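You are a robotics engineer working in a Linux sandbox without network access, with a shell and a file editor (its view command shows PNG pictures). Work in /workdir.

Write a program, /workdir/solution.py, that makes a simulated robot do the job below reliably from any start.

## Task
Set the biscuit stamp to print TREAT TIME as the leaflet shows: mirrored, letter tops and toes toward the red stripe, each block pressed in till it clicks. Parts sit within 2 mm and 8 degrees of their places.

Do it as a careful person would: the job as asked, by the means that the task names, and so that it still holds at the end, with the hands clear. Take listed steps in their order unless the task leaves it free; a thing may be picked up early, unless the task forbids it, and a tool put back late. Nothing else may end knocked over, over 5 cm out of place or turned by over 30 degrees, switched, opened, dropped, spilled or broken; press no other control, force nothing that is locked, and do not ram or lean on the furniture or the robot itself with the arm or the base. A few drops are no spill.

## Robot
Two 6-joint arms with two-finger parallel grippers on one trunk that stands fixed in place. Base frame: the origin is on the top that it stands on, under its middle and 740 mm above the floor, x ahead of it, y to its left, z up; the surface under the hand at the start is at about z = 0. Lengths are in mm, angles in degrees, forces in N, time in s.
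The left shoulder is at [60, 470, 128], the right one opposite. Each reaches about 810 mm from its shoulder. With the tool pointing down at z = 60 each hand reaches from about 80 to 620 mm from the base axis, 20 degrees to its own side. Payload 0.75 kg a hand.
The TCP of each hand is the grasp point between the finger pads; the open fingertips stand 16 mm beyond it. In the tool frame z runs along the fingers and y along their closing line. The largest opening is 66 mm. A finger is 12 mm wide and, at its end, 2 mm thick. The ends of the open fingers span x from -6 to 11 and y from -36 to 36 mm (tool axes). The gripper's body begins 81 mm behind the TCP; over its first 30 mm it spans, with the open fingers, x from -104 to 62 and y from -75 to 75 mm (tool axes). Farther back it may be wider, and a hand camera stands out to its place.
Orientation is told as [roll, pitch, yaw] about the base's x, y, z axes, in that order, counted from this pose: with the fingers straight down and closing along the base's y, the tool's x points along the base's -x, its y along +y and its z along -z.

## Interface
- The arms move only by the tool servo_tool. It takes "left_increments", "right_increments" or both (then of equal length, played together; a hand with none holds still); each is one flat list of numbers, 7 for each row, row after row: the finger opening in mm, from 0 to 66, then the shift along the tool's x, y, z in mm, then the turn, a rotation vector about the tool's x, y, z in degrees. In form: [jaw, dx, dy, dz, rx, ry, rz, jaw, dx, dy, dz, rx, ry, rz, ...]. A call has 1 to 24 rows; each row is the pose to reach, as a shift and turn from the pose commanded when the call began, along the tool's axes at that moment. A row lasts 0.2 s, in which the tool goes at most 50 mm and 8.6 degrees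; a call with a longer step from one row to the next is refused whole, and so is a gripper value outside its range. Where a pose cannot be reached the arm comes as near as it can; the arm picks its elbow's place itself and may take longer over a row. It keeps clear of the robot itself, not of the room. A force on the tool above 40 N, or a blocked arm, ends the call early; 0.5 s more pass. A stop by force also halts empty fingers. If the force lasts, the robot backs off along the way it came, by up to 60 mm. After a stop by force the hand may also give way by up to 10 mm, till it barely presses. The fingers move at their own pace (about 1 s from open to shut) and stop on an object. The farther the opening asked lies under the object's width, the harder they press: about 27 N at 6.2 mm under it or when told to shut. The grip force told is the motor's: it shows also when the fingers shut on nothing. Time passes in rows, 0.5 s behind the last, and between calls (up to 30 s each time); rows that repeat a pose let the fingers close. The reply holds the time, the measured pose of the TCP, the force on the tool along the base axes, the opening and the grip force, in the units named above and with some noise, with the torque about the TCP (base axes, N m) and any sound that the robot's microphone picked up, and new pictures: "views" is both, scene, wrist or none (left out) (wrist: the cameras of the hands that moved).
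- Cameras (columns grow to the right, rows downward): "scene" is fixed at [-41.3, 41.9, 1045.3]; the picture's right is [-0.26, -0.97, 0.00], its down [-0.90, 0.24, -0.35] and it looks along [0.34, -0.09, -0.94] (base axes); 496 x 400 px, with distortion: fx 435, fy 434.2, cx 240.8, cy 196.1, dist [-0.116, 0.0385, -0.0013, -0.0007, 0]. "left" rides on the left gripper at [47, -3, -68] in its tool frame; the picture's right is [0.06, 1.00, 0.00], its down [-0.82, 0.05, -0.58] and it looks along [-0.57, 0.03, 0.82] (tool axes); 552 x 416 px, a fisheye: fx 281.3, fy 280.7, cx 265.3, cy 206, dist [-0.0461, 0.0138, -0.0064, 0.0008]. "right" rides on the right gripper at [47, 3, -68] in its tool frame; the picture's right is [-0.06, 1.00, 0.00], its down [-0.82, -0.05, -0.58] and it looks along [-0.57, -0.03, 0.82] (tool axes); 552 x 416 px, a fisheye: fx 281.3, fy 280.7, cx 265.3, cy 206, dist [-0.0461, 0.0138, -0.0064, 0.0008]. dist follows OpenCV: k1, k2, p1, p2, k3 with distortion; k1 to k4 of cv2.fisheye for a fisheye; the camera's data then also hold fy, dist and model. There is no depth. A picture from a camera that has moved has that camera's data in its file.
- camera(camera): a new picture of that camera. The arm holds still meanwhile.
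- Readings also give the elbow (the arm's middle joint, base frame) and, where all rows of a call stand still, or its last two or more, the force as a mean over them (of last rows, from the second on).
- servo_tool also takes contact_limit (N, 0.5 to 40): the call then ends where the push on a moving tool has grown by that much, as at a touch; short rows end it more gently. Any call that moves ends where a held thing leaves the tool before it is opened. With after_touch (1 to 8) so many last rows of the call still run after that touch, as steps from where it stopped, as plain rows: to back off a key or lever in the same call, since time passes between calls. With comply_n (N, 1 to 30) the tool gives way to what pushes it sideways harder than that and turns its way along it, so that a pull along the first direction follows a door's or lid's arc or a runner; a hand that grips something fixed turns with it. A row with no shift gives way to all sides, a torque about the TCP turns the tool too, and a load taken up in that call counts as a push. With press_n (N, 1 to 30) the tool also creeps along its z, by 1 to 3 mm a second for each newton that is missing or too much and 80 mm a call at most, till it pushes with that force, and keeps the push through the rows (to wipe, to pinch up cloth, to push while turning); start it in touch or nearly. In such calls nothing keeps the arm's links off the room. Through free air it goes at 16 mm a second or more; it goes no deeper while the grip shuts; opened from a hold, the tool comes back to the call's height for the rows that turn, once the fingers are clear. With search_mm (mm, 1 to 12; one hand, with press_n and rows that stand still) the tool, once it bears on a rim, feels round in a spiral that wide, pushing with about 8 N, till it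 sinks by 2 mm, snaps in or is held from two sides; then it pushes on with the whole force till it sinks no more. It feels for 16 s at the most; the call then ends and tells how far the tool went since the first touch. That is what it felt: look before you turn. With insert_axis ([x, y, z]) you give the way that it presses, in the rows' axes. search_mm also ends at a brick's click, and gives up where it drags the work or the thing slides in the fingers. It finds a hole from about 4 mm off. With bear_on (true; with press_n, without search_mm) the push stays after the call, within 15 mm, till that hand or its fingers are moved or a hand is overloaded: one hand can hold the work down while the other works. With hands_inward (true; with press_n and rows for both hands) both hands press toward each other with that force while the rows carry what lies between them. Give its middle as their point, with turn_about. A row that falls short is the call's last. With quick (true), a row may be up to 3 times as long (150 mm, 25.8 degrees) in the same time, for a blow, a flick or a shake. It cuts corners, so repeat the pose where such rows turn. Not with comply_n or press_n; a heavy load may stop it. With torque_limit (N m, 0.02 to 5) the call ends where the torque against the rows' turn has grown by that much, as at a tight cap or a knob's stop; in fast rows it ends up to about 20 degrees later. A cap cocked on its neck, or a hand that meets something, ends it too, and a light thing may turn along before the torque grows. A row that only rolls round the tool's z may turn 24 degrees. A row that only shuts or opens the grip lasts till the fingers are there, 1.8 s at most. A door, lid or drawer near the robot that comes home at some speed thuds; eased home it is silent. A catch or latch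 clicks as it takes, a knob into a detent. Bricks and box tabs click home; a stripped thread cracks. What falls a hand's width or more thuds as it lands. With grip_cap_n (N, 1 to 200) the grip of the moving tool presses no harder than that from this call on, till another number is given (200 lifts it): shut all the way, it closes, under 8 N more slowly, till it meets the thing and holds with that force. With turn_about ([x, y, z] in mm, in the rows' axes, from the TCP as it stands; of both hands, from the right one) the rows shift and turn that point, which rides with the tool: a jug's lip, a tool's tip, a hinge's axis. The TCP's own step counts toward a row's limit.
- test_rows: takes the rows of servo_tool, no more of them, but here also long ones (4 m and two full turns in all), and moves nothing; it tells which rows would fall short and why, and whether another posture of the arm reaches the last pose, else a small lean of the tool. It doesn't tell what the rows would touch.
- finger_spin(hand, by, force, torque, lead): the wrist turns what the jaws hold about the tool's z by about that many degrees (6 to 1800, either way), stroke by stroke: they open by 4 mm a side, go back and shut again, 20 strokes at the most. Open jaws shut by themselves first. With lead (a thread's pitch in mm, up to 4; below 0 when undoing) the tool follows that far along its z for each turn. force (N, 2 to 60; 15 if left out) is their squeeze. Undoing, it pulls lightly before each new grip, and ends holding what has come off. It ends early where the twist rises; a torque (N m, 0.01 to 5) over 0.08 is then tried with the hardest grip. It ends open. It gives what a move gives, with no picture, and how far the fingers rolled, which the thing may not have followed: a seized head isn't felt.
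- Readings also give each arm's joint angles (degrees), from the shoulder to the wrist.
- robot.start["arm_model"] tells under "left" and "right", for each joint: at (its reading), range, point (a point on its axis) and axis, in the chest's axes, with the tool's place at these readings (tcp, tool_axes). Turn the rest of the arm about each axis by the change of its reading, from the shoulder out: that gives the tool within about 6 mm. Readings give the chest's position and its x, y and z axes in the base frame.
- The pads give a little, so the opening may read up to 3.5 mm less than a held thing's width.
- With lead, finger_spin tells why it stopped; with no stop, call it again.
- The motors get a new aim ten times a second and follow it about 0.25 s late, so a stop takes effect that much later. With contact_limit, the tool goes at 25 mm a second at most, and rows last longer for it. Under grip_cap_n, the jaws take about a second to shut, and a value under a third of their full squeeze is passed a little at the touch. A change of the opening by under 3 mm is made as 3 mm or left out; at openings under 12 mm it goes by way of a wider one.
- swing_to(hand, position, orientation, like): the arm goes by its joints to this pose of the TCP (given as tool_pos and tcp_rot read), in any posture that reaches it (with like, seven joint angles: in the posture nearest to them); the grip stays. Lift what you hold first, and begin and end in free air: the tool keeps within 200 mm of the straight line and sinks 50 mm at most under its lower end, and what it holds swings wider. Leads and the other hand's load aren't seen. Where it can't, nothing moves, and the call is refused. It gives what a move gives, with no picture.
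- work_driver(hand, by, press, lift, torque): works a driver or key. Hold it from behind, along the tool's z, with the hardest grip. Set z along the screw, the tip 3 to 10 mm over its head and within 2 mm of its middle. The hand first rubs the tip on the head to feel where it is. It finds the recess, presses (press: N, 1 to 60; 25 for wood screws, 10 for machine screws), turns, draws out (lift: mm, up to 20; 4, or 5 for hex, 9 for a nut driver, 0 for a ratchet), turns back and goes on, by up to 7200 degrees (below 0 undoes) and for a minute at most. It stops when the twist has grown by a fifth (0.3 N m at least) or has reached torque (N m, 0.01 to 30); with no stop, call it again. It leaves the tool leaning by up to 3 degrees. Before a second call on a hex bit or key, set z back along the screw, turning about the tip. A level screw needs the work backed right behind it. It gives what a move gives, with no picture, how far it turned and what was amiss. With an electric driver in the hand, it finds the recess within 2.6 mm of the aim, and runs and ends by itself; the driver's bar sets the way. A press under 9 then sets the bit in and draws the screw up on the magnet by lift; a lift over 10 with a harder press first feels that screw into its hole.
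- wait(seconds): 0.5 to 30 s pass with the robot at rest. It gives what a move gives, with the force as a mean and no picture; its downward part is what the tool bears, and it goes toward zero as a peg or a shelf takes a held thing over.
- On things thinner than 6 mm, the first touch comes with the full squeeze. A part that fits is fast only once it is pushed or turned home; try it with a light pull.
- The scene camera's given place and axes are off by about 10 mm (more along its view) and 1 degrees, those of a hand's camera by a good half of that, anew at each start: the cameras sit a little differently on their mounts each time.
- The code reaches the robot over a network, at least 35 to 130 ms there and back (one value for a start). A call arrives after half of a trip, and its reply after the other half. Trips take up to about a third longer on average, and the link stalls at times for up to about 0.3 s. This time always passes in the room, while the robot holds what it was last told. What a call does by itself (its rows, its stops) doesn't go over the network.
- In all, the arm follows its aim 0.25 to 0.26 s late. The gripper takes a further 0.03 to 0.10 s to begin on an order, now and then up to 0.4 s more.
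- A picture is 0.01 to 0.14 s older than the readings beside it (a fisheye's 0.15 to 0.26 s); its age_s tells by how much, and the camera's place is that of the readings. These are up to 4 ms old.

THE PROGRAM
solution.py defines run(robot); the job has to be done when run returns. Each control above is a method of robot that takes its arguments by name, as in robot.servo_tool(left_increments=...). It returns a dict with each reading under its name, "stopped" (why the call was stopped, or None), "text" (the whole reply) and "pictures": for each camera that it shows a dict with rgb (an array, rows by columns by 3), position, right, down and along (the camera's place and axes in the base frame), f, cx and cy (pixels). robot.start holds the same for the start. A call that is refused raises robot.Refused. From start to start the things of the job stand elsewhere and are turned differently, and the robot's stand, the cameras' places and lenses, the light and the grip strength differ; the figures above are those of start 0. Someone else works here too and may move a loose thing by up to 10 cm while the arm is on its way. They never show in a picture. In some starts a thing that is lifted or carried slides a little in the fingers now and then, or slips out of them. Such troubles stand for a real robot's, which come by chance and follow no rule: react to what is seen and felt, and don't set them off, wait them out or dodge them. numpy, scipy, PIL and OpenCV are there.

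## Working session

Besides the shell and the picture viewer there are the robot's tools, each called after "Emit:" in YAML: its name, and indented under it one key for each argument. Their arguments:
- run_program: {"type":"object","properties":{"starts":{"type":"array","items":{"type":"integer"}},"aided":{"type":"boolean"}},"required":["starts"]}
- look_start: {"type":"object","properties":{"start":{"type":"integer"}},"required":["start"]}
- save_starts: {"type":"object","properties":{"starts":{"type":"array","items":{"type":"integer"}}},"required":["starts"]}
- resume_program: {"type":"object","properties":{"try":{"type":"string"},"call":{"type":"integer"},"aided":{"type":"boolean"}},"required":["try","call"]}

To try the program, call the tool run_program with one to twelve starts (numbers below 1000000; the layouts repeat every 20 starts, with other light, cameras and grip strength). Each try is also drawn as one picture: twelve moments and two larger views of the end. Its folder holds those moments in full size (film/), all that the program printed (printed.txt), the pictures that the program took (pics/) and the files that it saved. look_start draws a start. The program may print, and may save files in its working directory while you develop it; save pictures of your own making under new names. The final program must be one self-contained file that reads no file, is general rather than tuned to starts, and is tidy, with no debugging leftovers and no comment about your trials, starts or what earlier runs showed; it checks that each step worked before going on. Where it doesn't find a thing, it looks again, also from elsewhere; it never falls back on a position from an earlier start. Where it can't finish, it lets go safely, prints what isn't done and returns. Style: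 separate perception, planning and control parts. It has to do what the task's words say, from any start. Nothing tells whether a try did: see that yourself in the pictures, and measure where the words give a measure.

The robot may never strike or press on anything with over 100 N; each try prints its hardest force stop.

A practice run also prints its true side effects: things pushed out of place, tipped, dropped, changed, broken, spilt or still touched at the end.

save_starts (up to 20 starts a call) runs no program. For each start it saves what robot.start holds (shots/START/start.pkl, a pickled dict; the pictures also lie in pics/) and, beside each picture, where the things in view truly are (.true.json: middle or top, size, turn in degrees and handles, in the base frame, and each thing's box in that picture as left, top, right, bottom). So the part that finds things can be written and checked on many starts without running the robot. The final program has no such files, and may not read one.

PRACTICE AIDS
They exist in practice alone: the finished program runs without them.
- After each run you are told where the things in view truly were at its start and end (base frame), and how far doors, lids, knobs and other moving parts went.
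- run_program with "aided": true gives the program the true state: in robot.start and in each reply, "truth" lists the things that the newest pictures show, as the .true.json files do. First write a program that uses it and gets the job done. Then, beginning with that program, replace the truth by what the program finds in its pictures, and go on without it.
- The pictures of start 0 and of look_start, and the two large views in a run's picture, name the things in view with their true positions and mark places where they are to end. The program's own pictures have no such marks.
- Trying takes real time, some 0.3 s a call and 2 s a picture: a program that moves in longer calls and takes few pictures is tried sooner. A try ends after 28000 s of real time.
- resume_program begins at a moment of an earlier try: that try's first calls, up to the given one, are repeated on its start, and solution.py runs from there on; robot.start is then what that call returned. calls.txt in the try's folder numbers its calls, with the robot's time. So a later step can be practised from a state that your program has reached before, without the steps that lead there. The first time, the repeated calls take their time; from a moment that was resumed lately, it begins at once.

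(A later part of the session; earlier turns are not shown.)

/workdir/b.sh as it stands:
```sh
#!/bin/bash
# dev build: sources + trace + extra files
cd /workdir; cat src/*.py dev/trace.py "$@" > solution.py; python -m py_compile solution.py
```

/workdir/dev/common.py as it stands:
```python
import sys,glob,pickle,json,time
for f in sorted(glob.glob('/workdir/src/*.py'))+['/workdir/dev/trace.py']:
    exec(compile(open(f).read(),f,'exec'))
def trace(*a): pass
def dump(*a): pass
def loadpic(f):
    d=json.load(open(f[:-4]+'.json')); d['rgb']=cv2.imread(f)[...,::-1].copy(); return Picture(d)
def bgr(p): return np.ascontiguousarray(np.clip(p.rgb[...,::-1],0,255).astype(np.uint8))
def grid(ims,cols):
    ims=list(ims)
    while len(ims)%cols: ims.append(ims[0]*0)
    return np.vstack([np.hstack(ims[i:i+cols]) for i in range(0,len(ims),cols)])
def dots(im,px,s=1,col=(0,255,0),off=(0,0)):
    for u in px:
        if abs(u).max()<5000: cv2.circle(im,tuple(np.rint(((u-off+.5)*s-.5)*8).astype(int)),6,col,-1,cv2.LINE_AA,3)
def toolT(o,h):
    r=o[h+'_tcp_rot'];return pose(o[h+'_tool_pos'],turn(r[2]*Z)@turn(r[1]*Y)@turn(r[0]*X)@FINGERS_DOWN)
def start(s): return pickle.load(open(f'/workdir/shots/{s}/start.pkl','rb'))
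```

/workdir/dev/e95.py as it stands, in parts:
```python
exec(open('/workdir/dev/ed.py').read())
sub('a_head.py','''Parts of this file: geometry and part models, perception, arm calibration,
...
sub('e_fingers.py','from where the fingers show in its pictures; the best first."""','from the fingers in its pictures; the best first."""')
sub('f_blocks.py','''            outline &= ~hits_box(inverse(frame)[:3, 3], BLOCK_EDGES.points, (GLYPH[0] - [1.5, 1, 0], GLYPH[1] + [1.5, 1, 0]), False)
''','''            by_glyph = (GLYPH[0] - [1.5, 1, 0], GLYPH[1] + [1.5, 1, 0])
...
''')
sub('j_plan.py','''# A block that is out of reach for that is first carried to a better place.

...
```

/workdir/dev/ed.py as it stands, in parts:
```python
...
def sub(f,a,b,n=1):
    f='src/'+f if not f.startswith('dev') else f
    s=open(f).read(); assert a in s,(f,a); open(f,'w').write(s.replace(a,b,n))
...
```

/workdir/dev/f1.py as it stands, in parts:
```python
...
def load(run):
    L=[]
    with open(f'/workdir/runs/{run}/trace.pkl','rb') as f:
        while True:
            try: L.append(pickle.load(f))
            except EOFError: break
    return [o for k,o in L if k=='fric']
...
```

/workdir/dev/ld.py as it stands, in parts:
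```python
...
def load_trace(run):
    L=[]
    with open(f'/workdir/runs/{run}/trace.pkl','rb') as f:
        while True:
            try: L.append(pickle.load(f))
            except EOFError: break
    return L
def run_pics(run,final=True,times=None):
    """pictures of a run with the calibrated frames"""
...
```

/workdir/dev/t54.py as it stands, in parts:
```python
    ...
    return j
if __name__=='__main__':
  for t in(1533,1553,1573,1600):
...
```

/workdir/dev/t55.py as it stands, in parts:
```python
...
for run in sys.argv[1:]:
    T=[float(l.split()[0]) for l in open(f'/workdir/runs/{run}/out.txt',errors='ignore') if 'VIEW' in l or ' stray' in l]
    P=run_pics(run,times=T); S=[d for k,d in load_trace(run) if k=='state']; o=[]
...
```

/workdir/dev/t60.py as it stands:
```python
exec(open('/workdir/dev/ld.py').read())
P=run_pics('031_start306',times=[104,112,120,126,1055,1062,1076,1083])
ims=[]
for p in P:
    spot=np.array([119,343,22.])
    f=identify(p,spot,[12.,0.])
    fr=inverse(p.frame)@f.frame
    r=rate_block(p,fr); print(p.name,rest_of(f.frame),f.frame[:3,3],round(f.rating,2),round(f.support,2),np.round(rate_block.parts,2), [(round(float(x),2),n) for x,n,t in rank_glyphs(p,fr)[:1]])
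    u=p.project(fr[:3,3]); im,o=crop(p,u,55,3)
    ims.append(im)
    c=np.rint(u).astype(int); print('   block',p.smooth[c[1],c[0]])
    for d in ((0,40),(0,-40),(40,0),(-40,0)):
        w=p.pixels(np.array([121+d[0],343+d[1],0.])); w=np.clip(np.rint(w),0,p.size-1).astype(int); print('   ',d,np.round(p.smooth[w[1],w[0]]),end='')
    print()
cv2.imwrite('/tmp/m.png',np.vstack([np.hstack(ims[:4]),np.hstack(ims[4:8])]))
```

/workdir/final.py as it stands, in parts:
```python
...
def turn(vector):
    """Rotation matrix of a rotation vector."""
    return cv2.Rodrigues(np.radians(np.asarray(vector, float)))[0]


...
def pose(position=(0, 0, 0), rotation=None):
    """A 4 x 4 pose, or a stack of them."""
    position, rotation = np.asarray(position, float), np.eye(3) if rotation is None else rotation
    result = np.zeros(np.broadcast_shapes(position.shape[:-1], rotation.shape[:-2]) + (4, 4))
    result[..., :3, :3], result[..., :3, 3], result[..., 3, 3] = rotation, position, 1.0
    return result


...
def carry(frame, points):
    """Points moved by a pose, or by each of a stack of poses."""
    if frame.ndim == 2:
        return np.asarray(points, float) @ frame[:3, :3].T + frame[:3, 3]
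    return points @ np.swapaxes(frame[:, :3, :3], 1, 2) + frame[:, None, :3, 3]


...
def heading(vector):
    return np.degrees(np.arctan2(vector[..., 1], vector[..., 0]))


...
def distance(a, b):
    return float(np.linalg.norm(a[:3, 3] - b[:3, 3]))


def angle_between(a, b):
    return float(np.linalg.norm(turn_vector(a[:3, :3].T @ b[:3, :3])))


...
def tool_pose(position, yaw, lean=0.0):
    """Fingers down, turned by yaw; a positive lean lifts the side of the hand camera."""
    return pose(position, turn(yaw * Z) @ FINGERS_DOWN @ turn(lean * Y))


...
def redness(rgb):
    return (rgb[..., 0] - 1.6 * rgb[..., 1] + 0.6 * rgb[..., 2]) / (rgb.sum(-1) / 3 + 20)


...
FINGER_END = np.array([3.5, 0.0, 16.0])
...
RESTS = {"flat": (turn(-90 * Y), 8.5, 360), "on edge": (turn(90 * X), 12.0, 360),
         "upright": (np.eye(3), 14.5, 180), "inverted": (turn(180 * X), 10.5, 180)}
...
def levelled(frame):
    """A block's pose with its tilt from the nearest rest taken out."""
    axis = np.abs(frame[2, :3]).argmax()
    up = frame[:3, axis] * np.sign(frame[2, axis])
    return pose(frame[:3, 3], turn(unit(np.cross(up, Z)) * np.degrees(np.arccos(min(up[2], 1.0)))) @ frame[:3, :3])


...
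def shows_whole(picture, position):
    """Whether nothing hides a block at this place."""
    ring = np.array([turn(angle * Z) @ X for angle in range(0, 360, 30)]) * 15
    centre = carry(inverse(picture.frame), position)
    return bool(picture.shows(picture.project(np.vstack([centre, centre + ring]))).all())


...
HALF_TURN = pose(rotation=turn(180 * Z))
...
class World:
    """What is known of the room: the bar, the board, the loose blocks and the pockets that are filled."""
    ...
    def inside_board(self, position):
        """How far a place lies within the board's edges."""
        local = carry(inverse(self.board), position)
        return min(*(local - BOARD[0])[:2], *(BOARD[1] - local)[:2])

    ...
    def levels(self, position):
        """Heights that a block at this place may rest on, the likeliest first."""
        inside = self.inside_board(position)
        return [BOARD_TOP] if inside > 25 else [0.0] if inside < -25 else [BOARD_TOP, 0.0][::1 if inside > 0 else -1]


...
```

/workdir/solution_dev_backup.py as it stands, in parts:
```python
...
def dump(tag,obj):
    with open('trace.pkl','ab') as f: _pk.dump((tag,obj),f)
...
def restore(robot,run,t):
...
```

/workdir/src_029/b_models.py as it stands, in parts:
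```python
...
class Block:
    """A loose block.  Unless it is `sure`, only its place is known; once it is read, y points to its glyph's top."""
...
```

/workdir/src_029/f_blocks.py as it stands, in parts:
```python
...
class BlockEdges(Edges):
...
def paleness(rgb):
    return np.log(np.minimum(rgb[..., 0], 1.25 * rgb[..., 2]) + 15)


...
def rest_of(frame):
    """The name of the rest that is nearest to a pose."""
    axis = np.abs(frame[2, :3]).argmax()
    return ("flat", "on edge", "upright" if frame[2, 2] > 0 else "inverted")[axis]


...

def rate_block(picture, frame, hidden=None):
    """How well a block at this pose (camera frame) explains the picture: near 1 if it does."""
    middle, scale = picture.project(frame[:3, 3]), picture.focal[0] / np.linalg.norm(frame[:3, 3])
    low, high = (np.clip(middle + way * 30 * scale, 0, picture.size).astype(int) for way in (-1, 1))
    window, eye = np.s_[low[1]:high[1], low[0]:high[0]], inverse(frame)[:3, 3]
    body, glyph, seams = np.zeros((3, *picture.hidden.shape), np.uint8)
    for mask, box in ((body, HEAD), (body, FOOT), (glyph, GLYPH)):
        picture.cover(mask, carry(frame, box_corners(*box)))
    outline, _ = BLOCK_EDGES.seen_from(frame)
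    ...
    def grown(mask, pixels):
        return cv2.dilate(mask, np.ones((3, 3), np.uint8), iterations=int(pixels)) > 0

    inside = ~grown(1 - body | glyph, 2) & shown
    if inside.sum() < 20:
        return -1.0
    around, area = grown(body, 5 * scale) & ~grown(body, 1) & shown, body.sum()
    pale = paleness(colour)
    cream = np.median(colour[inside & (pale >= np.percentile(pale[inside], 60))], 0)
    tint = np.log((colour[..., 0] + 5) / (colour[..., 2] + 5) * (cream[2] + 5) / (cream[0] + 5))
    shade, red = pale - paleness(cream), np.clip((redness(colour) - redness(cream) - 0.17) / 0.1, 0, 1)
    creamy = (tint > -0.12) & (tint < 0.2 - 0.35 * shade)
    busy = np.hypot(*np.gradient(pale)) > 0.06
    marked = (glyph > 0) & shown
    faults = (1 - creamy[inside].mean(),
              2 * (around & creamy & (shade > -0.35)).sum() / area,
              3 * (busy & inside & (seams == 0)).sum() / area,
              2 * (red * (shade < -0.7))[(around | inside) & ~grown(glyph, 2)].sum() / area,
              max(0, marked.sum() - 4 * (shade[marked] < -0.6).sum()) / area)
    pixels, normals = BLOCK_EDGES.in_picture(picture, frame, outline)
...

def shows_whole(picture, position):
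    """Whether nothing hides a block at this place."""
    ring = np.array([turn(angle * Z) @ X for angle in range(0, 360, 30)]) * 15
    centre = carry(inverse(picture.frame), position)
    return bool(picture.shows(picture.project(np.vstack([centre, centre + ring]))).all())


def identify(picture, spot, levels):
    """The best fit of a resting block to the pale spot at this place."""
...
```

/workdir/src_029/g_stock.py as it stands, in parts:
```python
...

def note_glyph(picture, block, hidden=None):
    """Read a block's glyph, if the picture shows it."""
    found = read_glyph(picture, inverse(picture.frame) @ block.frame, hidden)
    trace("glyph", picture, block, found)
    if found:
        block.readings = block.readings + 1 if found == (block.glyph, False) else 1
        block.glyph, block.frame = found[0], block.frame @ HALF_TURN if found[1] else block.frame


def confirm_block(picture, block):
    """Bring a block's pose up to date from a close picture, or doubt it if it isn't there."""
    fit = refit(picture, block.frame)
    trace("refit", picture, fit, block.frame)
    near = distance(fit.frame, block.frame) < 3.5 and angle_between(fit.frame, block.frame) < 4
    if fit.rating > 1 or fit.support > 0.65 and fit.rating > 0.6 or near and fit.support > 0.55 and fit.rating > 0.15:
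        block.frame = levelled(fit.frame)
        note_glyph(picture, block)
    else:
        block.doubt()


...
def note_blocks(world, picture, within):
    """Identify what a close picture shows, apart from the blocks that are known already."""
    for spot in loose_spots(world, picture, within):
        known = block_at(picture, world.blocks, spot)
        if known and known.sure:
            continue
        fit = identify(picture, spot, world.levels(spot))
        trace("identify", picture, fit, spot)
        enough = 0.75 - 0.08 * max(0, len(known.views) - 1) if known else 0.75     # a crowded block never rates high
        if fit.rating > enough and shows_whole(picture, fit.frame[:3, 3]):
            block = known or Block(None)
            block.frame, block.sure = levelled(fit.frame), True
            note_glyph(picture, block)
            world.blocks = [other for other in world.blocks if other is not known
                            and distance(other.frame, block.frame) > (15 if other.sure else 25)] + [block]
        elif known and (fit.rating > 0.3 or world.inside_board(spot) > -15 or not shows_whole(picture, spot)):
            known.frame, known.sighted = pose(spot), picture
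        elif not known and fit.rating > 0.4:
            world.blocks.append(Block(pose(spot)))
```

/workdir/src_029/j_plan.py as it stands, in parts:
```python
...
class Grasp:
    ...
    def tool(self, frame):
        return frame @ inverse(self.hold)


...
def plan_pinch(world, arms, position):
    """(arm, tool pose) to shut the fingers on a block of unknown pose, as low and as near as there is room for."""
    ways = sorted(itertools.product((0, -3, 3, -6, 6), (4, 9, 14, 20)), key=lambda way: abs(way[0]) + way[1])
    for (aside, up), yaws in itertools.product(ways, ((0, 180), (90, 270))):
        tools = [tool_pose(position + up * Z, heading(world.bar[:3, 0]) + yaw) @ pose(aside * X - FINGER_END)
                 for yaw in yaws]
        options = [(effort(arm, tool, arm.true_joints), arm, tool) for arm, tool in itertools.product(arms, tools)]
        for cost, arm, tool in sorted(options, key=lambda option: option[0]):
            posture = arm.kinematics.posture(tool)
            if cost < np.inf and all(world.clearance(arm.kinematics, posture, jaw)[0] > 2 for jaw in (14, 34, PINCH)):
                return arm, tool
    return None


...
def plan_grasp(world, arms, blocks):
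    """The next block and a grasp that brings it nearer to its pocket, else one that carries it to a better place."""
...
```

View /tmp/m.png

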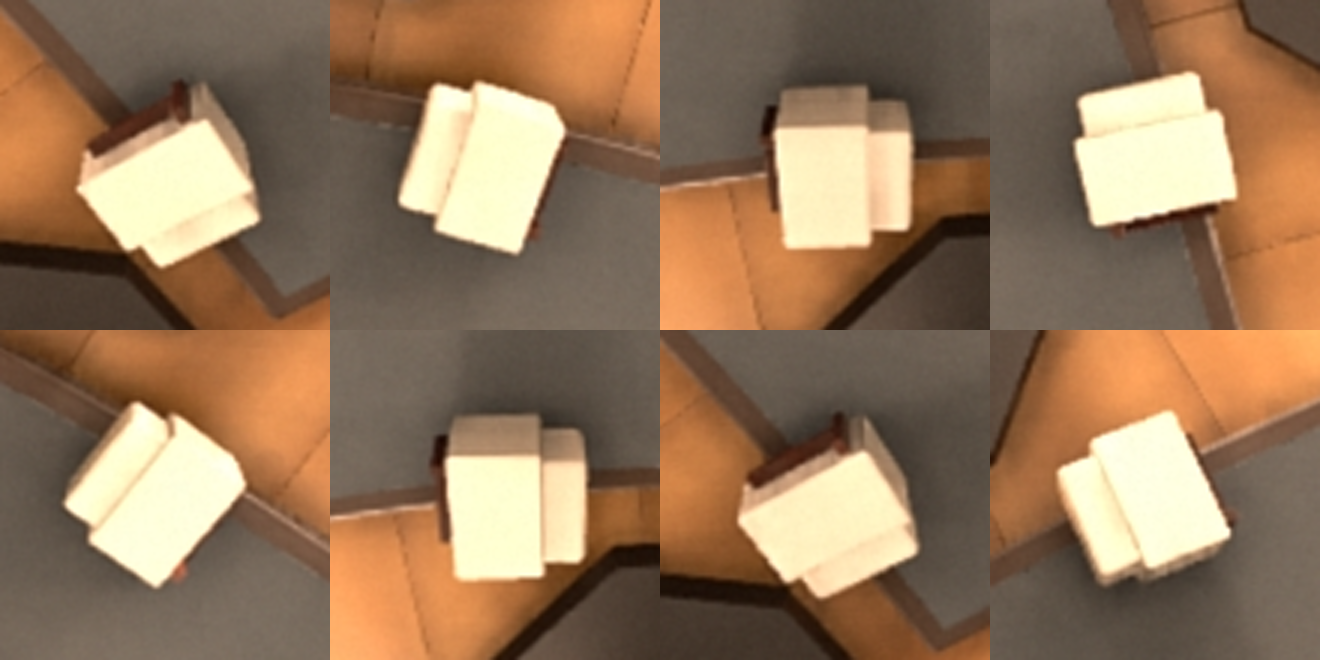

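```bash
cd /workdir; cp -r src src_030; cat > /tmp/e.py <<'EOF'
exec(open('/workdir/dev/ed.py').read())
sub('f_blocks.py','''    shade, red = pale - paleness(cream), np.clip((redness(colour) - redness(cream) - 0.17) / 0.1, 0, 1)
''','''    ground = redness(colour[grown(body, 11 * scale) & ~grown(body, 7 * scale) & shown])
    too_red = max(redness(cream) + 0.17, np.percentile(ground, 85) + 0.04 if len(ground) else -1)     # wood is reddish
    shade, red = pale - paleness(cream), np.clip((redness(colour) - too_red) / 0.1, 0, 1)
''')
EOF
python /tmp/e.py; python dev/t60.py | grep flat
cat > dev/t61.py <<'EOF'
# regression of identify: old rating against new, on logged views
exec(open('/workdir/dev/ld.py').read())
import re,multiprocessing as mp
cv2.setNumThreads(1)
new_rate=rate_block
src=open('/workdir/src_030/f_blocks.py').read(); i=src.index('def rate_block'); j=src.index('def shows_whole')
exec(src[i:j].replace('rate_block','old_rate'))
def one(run):
    global rate_block
    rows=[]
    for l in open(f'/workdir/runs/{run}/out.txt'):
        m=re.match(r'(\d+)\s+identify \[\s*([-\d.]+)\s+([-\d.]+)\s*\]',l)
        if m: rows.append((int(m[1]),float(m[2]),float(m[3])))
    L=load_trace(run); W=[d for t,d in L if t=='state'][0]['world']
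    w=World([(60,470,128),(60,-470,128)]); w.board=W['board']; w.bar=W['bar']
    P=run_pics(run,final=True,times=sorted({r[0] for r in rows})); out=[]
    for t,x,y in rows:
        p=min(P,key=lambda p:abs(p.call['reply']['t']-t)); spot=np.array([x,y,22.])
        res=[]
        for fn in (old_rate,new_rate):
            rate_block=fn; f=identify(p,spot,w.levels(spot)); res.append((f.rating,f.support,f.frame))
        out.append((run,t,p.name,spot,w.inside_board(spot),res))
    return out
if __name__=='__main__':
    runs=[os.path.basename(d) for d in sorted(glob.glob('/workdir/runs/02[89]_*')+glob.glob('/workdir/runs/031_*'))]
    with mp.Pool(os.cpu_count()) as pool: R=sum(pool.map(one,runs,1),[])
    pickle.dump(R,open('/tmp/reg.pkl','wb')); print(len(R))
    for run,t,name,spot,ins,(o,n) in R:
        moved=distance(o[2],n[2])>2 or rest_of(o[2])!=rest_of(n[2]) or angle_between(o[2],n[2])>10
        if (abs(o[0]-n[0])>.08 or moved) and max(o[0],n[0])>.3 and not(run.startswith('031') and t>130): print(run,t,name,spot[:2],'in',round(ins),'old',round(o[0],2),rest_of(o[2]),'new',round(n[0],2),rest_of(n[2]),round(n[1],2),n[2][:3,3],'MOVED' if moved else '')
EOF
nproc; timeout 560 python dev/t61.py
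```

```text
068_left flat [121.47 340.88  22.84] 0.97 0.97 [0.98 0.   0.   0.01 0.   0.  ] []
073_left flat [120.85 341.14  22.92] 0.98 1.0 [0.98 0.   0.   0.   0.   0.  ] []
077_left flat [120.86 340.7   22.84] 0.95 1.0 [0.98 0.   0.   0.03 0.   0.  ] []
080_left flat [122.03 340.84  23.4 ] 0.98 1.0 [0.98 0.   0.   0.   0.   0.  ] []
683_left flat [120.66 341.33  23.51] 0.92 0.91 [0.93 0.   0.   0.   0.   0.  ] []
686_left flat [120.71 340.42  22.92] 0.95 1.0 [0.98 0.   0.   0.03 0.   0.  ] []
690_left flat [121.59 341.12  22.57] 0.95 0.97 [0.97 0.   0.   0.02 0.   0.  ] []
692_left flat [119.97 341.11  21.3 ] 0.92 0.83 [0.92 0.   0.   0.   0.   0.  ] []
2
1263
028_start200 102 070_left [175.88 254.25] in 3 old 0.33 flat new 0.92 flat 0.99 [177.06 253.21  20.93] 
028_start200 106 073_left [175.12 255.63] in 2 old 0.81 flat new 0.96 flat 1.0 [177.04 253.48  20.99] 
028_start200 138 092_right [ 152.84 -155.31] in -26 old 0.09 upright new 0.32 upright 0.46 [ 156.64 -134.14   14.64] 
028_start200 142 095_right [ 155.   -156.81] in -24 old 0.82 on edge new 0.94 on edge 0.97 [ 153.17 -159.29   12.74] 
028_start205 130 085_right [133.87 -83.48] in 9 old 0.68 flat new 0.91 flat 0.9 [132.77 -89.26  20.86] 
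028_start205 135 087_right [131.19 -85.63] in 6 old 0.83 flat new 0.94 flat 1.0 [132.89 -89.07  21.69] 
028_start205 135 087_right [146.19  51.87] in 20 old 0.79 flat new 0.97 flat 1.0 [152.23  48.54  20.72] 
028_start211 133 085_right [ 149.38 -222.76] in 19 old 0.76 flat new 0.85 flat 0.76 [ 155.1  -230.34   21.27] 
029_start223 119 079_right [339.51  25.41] in 160 old 0.8 flat new 0.96 flat 0.97 [339.4   17.07  21.68] 
029_start226 133 088_right [  77.41 -133.01] in 3 old 0.72 flat new 0.92 flat 0.89 [  80.85 -140.19   22.02] 
029_start226 138 090_right [  78.41 -136.14] in 4 old 0.85 flat new 0.97 flat 1.0 [  80.89 -140.28   22.17] 
029_start239 108 074_left [294.48  23.96] in 146 old 0.68 flat new 0.84 flat 0.93 [287.76  31.3   20.9 ] 
029_start241 103 070_left [141.08 163.56] in 17 old 0.87 flat new 0.97 flat 0.96 [142.78 162.62  21.97] 
029_start241 117 079_right [ 140.18 -237.13] in 14 old 0.85 flat new 0.94 flat 1.0 [ 144.37 -239.5    22.56] 
031_start306 104 068_left [115.74 344.58] in 3 old 0.1 flat new 0.97 flat 0.97 [121.49 340.86  22.89] 
031_start306 112 073_left [117.94 342.42] in 6 old 0.23 flat new 0.98 flat 0.99 [120.84 341.17  22.99] 
031_start306 120 077_left [116.42 344.56] in 4 old 0.21 flat new 0.95 flat 1.0 [120.86 340.68  22.86] 
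031_start306 126 080_left [117.86 342.49] in 6 old 0.16 flat new 0.98 flat 1.0 [122.02 340.83  23.41] 
```

```bash
cd /workdir; cat > dev/t62.py <<'EOF'
exec(open('/workdir/dev/ld.py').read())
R=pickle.load(open('/tmp/reg.pkl','rb'))
# low-rated fits with a high support: what are they, and do two views agree?
import collections
by=collections.defaultdict(list)
for run,t,name,spot,ins,(o,n) in R: by[run].append((t,name,spot,n))
for run,L in by.items():
    for t,name,spot,n in L:
        if n[0]<.75 and n[1]>.85:
            later=[m for t2,nm,sp,m in L if m[0]>.8 and distance(m[2],n[2])<15 and abs(t2-t)<150]
            print(run,t,name,round(n[0],2),round(n[1],2),rest_of(n[2]),n[2][:3,3],[(rest_of(m[2]),round(distance(m[2],n[2]),1),round(min(angle_between(m[2],n[2]),angle_between(m[2]@HALF_TURN,n[2])))) for m in later[:1]])
EOF
python dev/t62.py; grep -n "\.sighted\|\.views" src/*.py
```

```text
028_start211 126 080_right 0.75 0.92 flat [ 268.34 -136.57   21.12] [('flat', 1.3, 1)]
029_start227 145 095_right 0.6 0.87 inverted [15.01 39.63 10.19] []
029_start230 848 581_right -0.13 0.91 flat [187.28  17.39  20.47] []
029_start234 386 269_right 0.42 0.88 flat [520.85  20.59   8.72] []
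029_start241 740 508_left 0.45 0.87 upright [199.41  18.28  26.56] []
src/b_models.py:30:        self.views, self.sighted = [], None
src/b_models.py:34:        self.sure, self.glyph, self.readings, self.views = False, None, 0, []
src/g_stock.py:56:        enough = 0.75 - 0.08 * max(0, len(known.views) - 1) if known else 0.75     # a crowded block never rates high
src/g_stock.py:64:            known.frame, known.sighted = pose(spot), picture
src/h_kin.py:94:        self.values, self.views = np.zeros(9), []
src/h_kin.py:111:        self.views.append((joints, fit.frame, np.linalg.cholesky(np.linalg.inv(covariance)).T))
src/h_kin.py:115:                  for joints, seen, weight in self.views]
src/h_kin.py:121:        trial.views = self.views
src/l_job.py:120:        calibration.views = []
src/l_job.py:131:            fit = fit_bar(picture, inverse(picture.frame) @ world.bar, rough=25 if calibration.views else 70, free=True)
src/l_job.py:136:        if len(calibration.views) < 4:
src/l_job.py:164:            if all(angle_between(tool, earlier) > 50 for earlier in block.views):
src/l_job.py:165:                block.views.append(tool)
src/l_job.py:169:                if block.sure or block.sighted is picture and len(block.views) < 4:
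src/l_job.py:175:            if missing and len(block.views) > 2 and world.inside_board(block.position) > -15:
src/l_job.py:463:        for picture, bar in self.views_of_bar() if self.pinches < MAX_PINCHES else []:
src/l_job.py:473:        for (picture, bar), index in itertools.product(self.views_of_bar(), range(len(ROW))):
```

```bash
cd /workdir; cat > /tmp/e.py <<'EOF'
exec(open('/workdir/dev/ed.py').read())
sub('b_models.py','self.views, self.sighted = [], None','self.views, self.sighted, self.outlined = [], None, None')
sub('b_models.py','self.sure, self.glyph, self.readings, self.views = False, None, 0, []','self.sure, self.glyph, self.readings, self.views, self.outlined = False, None, 0, [], None')
sub('g_stock.py','''    near = distance(fit.frame, block.frame) < 3.5 and angle_between(fit.frame, block.frame) < 4
    if fit.rating > 1 or fit.support > 0.65 and fit.rating > 0.6 or near and fit.support > 0.55 and fit.rating > 0.15:
''','''    if fit.rating > 1 or fit.support > 0.65 and fit.rating > 0.6 \\
            or agree(fit.frame, block.frame) and fit.support > (0.55 if fit.rating > 0.15 else CLEAN_OUTLINE):
''')
sub('g_stock.py','''def note_glyph(''','''CLEAN_OUTLINE = 0.85     # with this share of its edges found, a block's colours needn't be believed


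def agree(frame, other):
    return other is not None and distance(frame, other) < 3.5 and angle_between(frame, other) < 4


def note_glyph(''')
sub('g_stock.py','''        if fit.rating > enough and shows_whole(picture, fit.frame[:3, 3]):
''','''        clean = fit.support > CLEAN_OUTLINE
        seen_twice = clean and known and len(known.views) > 1 and agree(fit.frame, known.outlined)
        if (fit.rating > enough or seen_twice) and shows_whole(picture, fit.frame[:3, 3]):
''')
sub('g_stock.py','''        elif known and (fit.rating > 0.3 or world.inside_board(spot) > -15 or not shows_whole(picture, spot)):
            known.frame, known.sighted = pose(spot), picture
''','''        elif known and (clean or fit.rating > 0.3 or world.inside_board(spot) > -15 or not shows_whole(picture, spot)):
            known.frame, known.sighted, known.outlined = pose(spot), picture, fit.frame if clean else known.outlined
''')
sub('j_plan.py','''    for (aside, up), yaws in itertools.product(ways, ((0, 180), (90, 270))):
        tools = [tool_pose(position + up * Z, heading(world.bar[:3, 0]) + yaw) @ pose(aside * X - FINGER_END)
                 for yaw in yaws]
''','''    turns = itertools.product((0, -20, 20), ((0, 180), (90, 270), (45, 135, 225, 315)))
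    for (aside, up), (lean, yaws) in itertools.product(ways, turns):
        tools = [tool_pose(position + up * Z, heading(world.bar[:3, 0]) + yaw, lean) @ pose(aside * X - FINGER_END)
                 for yaw in yaws]
''')
EOF
python /tmp/e.py; cat > dev/t63.py <<'EOF'
exec(open('/workdir/dev/ld.py').read())
j=restore(None,'031_start306',1050); w=j.world
print(len(w.filled),[(b.sure,b.position) for b in w.blocks])
w.blocks=[]
t=time.time(); a,T=plan_pinch(w,j.arms,np.array([118,343,12.])); print(a.hand,carry(T,FINGER_END),T[:3,2],time.time()-t)
p=run_pics('031_start306',times=[1055])[0]
f=identify(p,np.array([119,343,22.]),[12.,0.]); b=Block(levelled(f.frame),True); w.blocks=[b]
t=time.time(); r=plan_grasp(w,j.arms,w.blocks); print(time.time()-t)
if r:
    g=r[1]; T=g.tool(b.frame); print(g.arm.hand,g.width,g.cramped,g.direct,T[:3,3],T[:3,2],T[:3,1])
# where on the table near the stand is a flat block plannable?
for x,y in [(121,343),(100,340),(90,330),(140,348),(80,300),(130,365),(80,60),(80,0),(65,100),(50,200)]:
    res=''
    for yaw in range(0,360,45):
        z=20.5 if w.inside_board(np.array([x,y,0.]))>0 else 8.5
        b=Block(pose((x,y,z),turn(yaw*Z)@RESTS['flat'][0]),True); w.blocks=[b]
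        r=plan_grasp(w,j.arms,w.blocks); res+='-' if not r else 'D' if r[1].direct else str(r[1].cramped)
    print(x,y,res)
EOF
timeout 500 python dev/t63.py
```

```text
11 [(False, array([120.  , 342.37,  22.  ]))]
left [118. 343.  16.] [-0.    0.34 -0.94] 0.04556679725646973
0.30909085273742676
left 25.0 0 False [118.12 333.76  34.53] [ 0.02  0.34 -0.94] [ 1.   -0.07 -0.  ]
121 343 00DD0000
100 340 00DD0000
90 330 0DDD0000
140 348 00DDD000
80 300 0DDDD000
130 365 21212221
80 60 00000000
80 0 01010101
65 100 12121212
50 200 DD00D000
```

```bash
cd /workdir; ./b.sh
```

```text
(no output)
```

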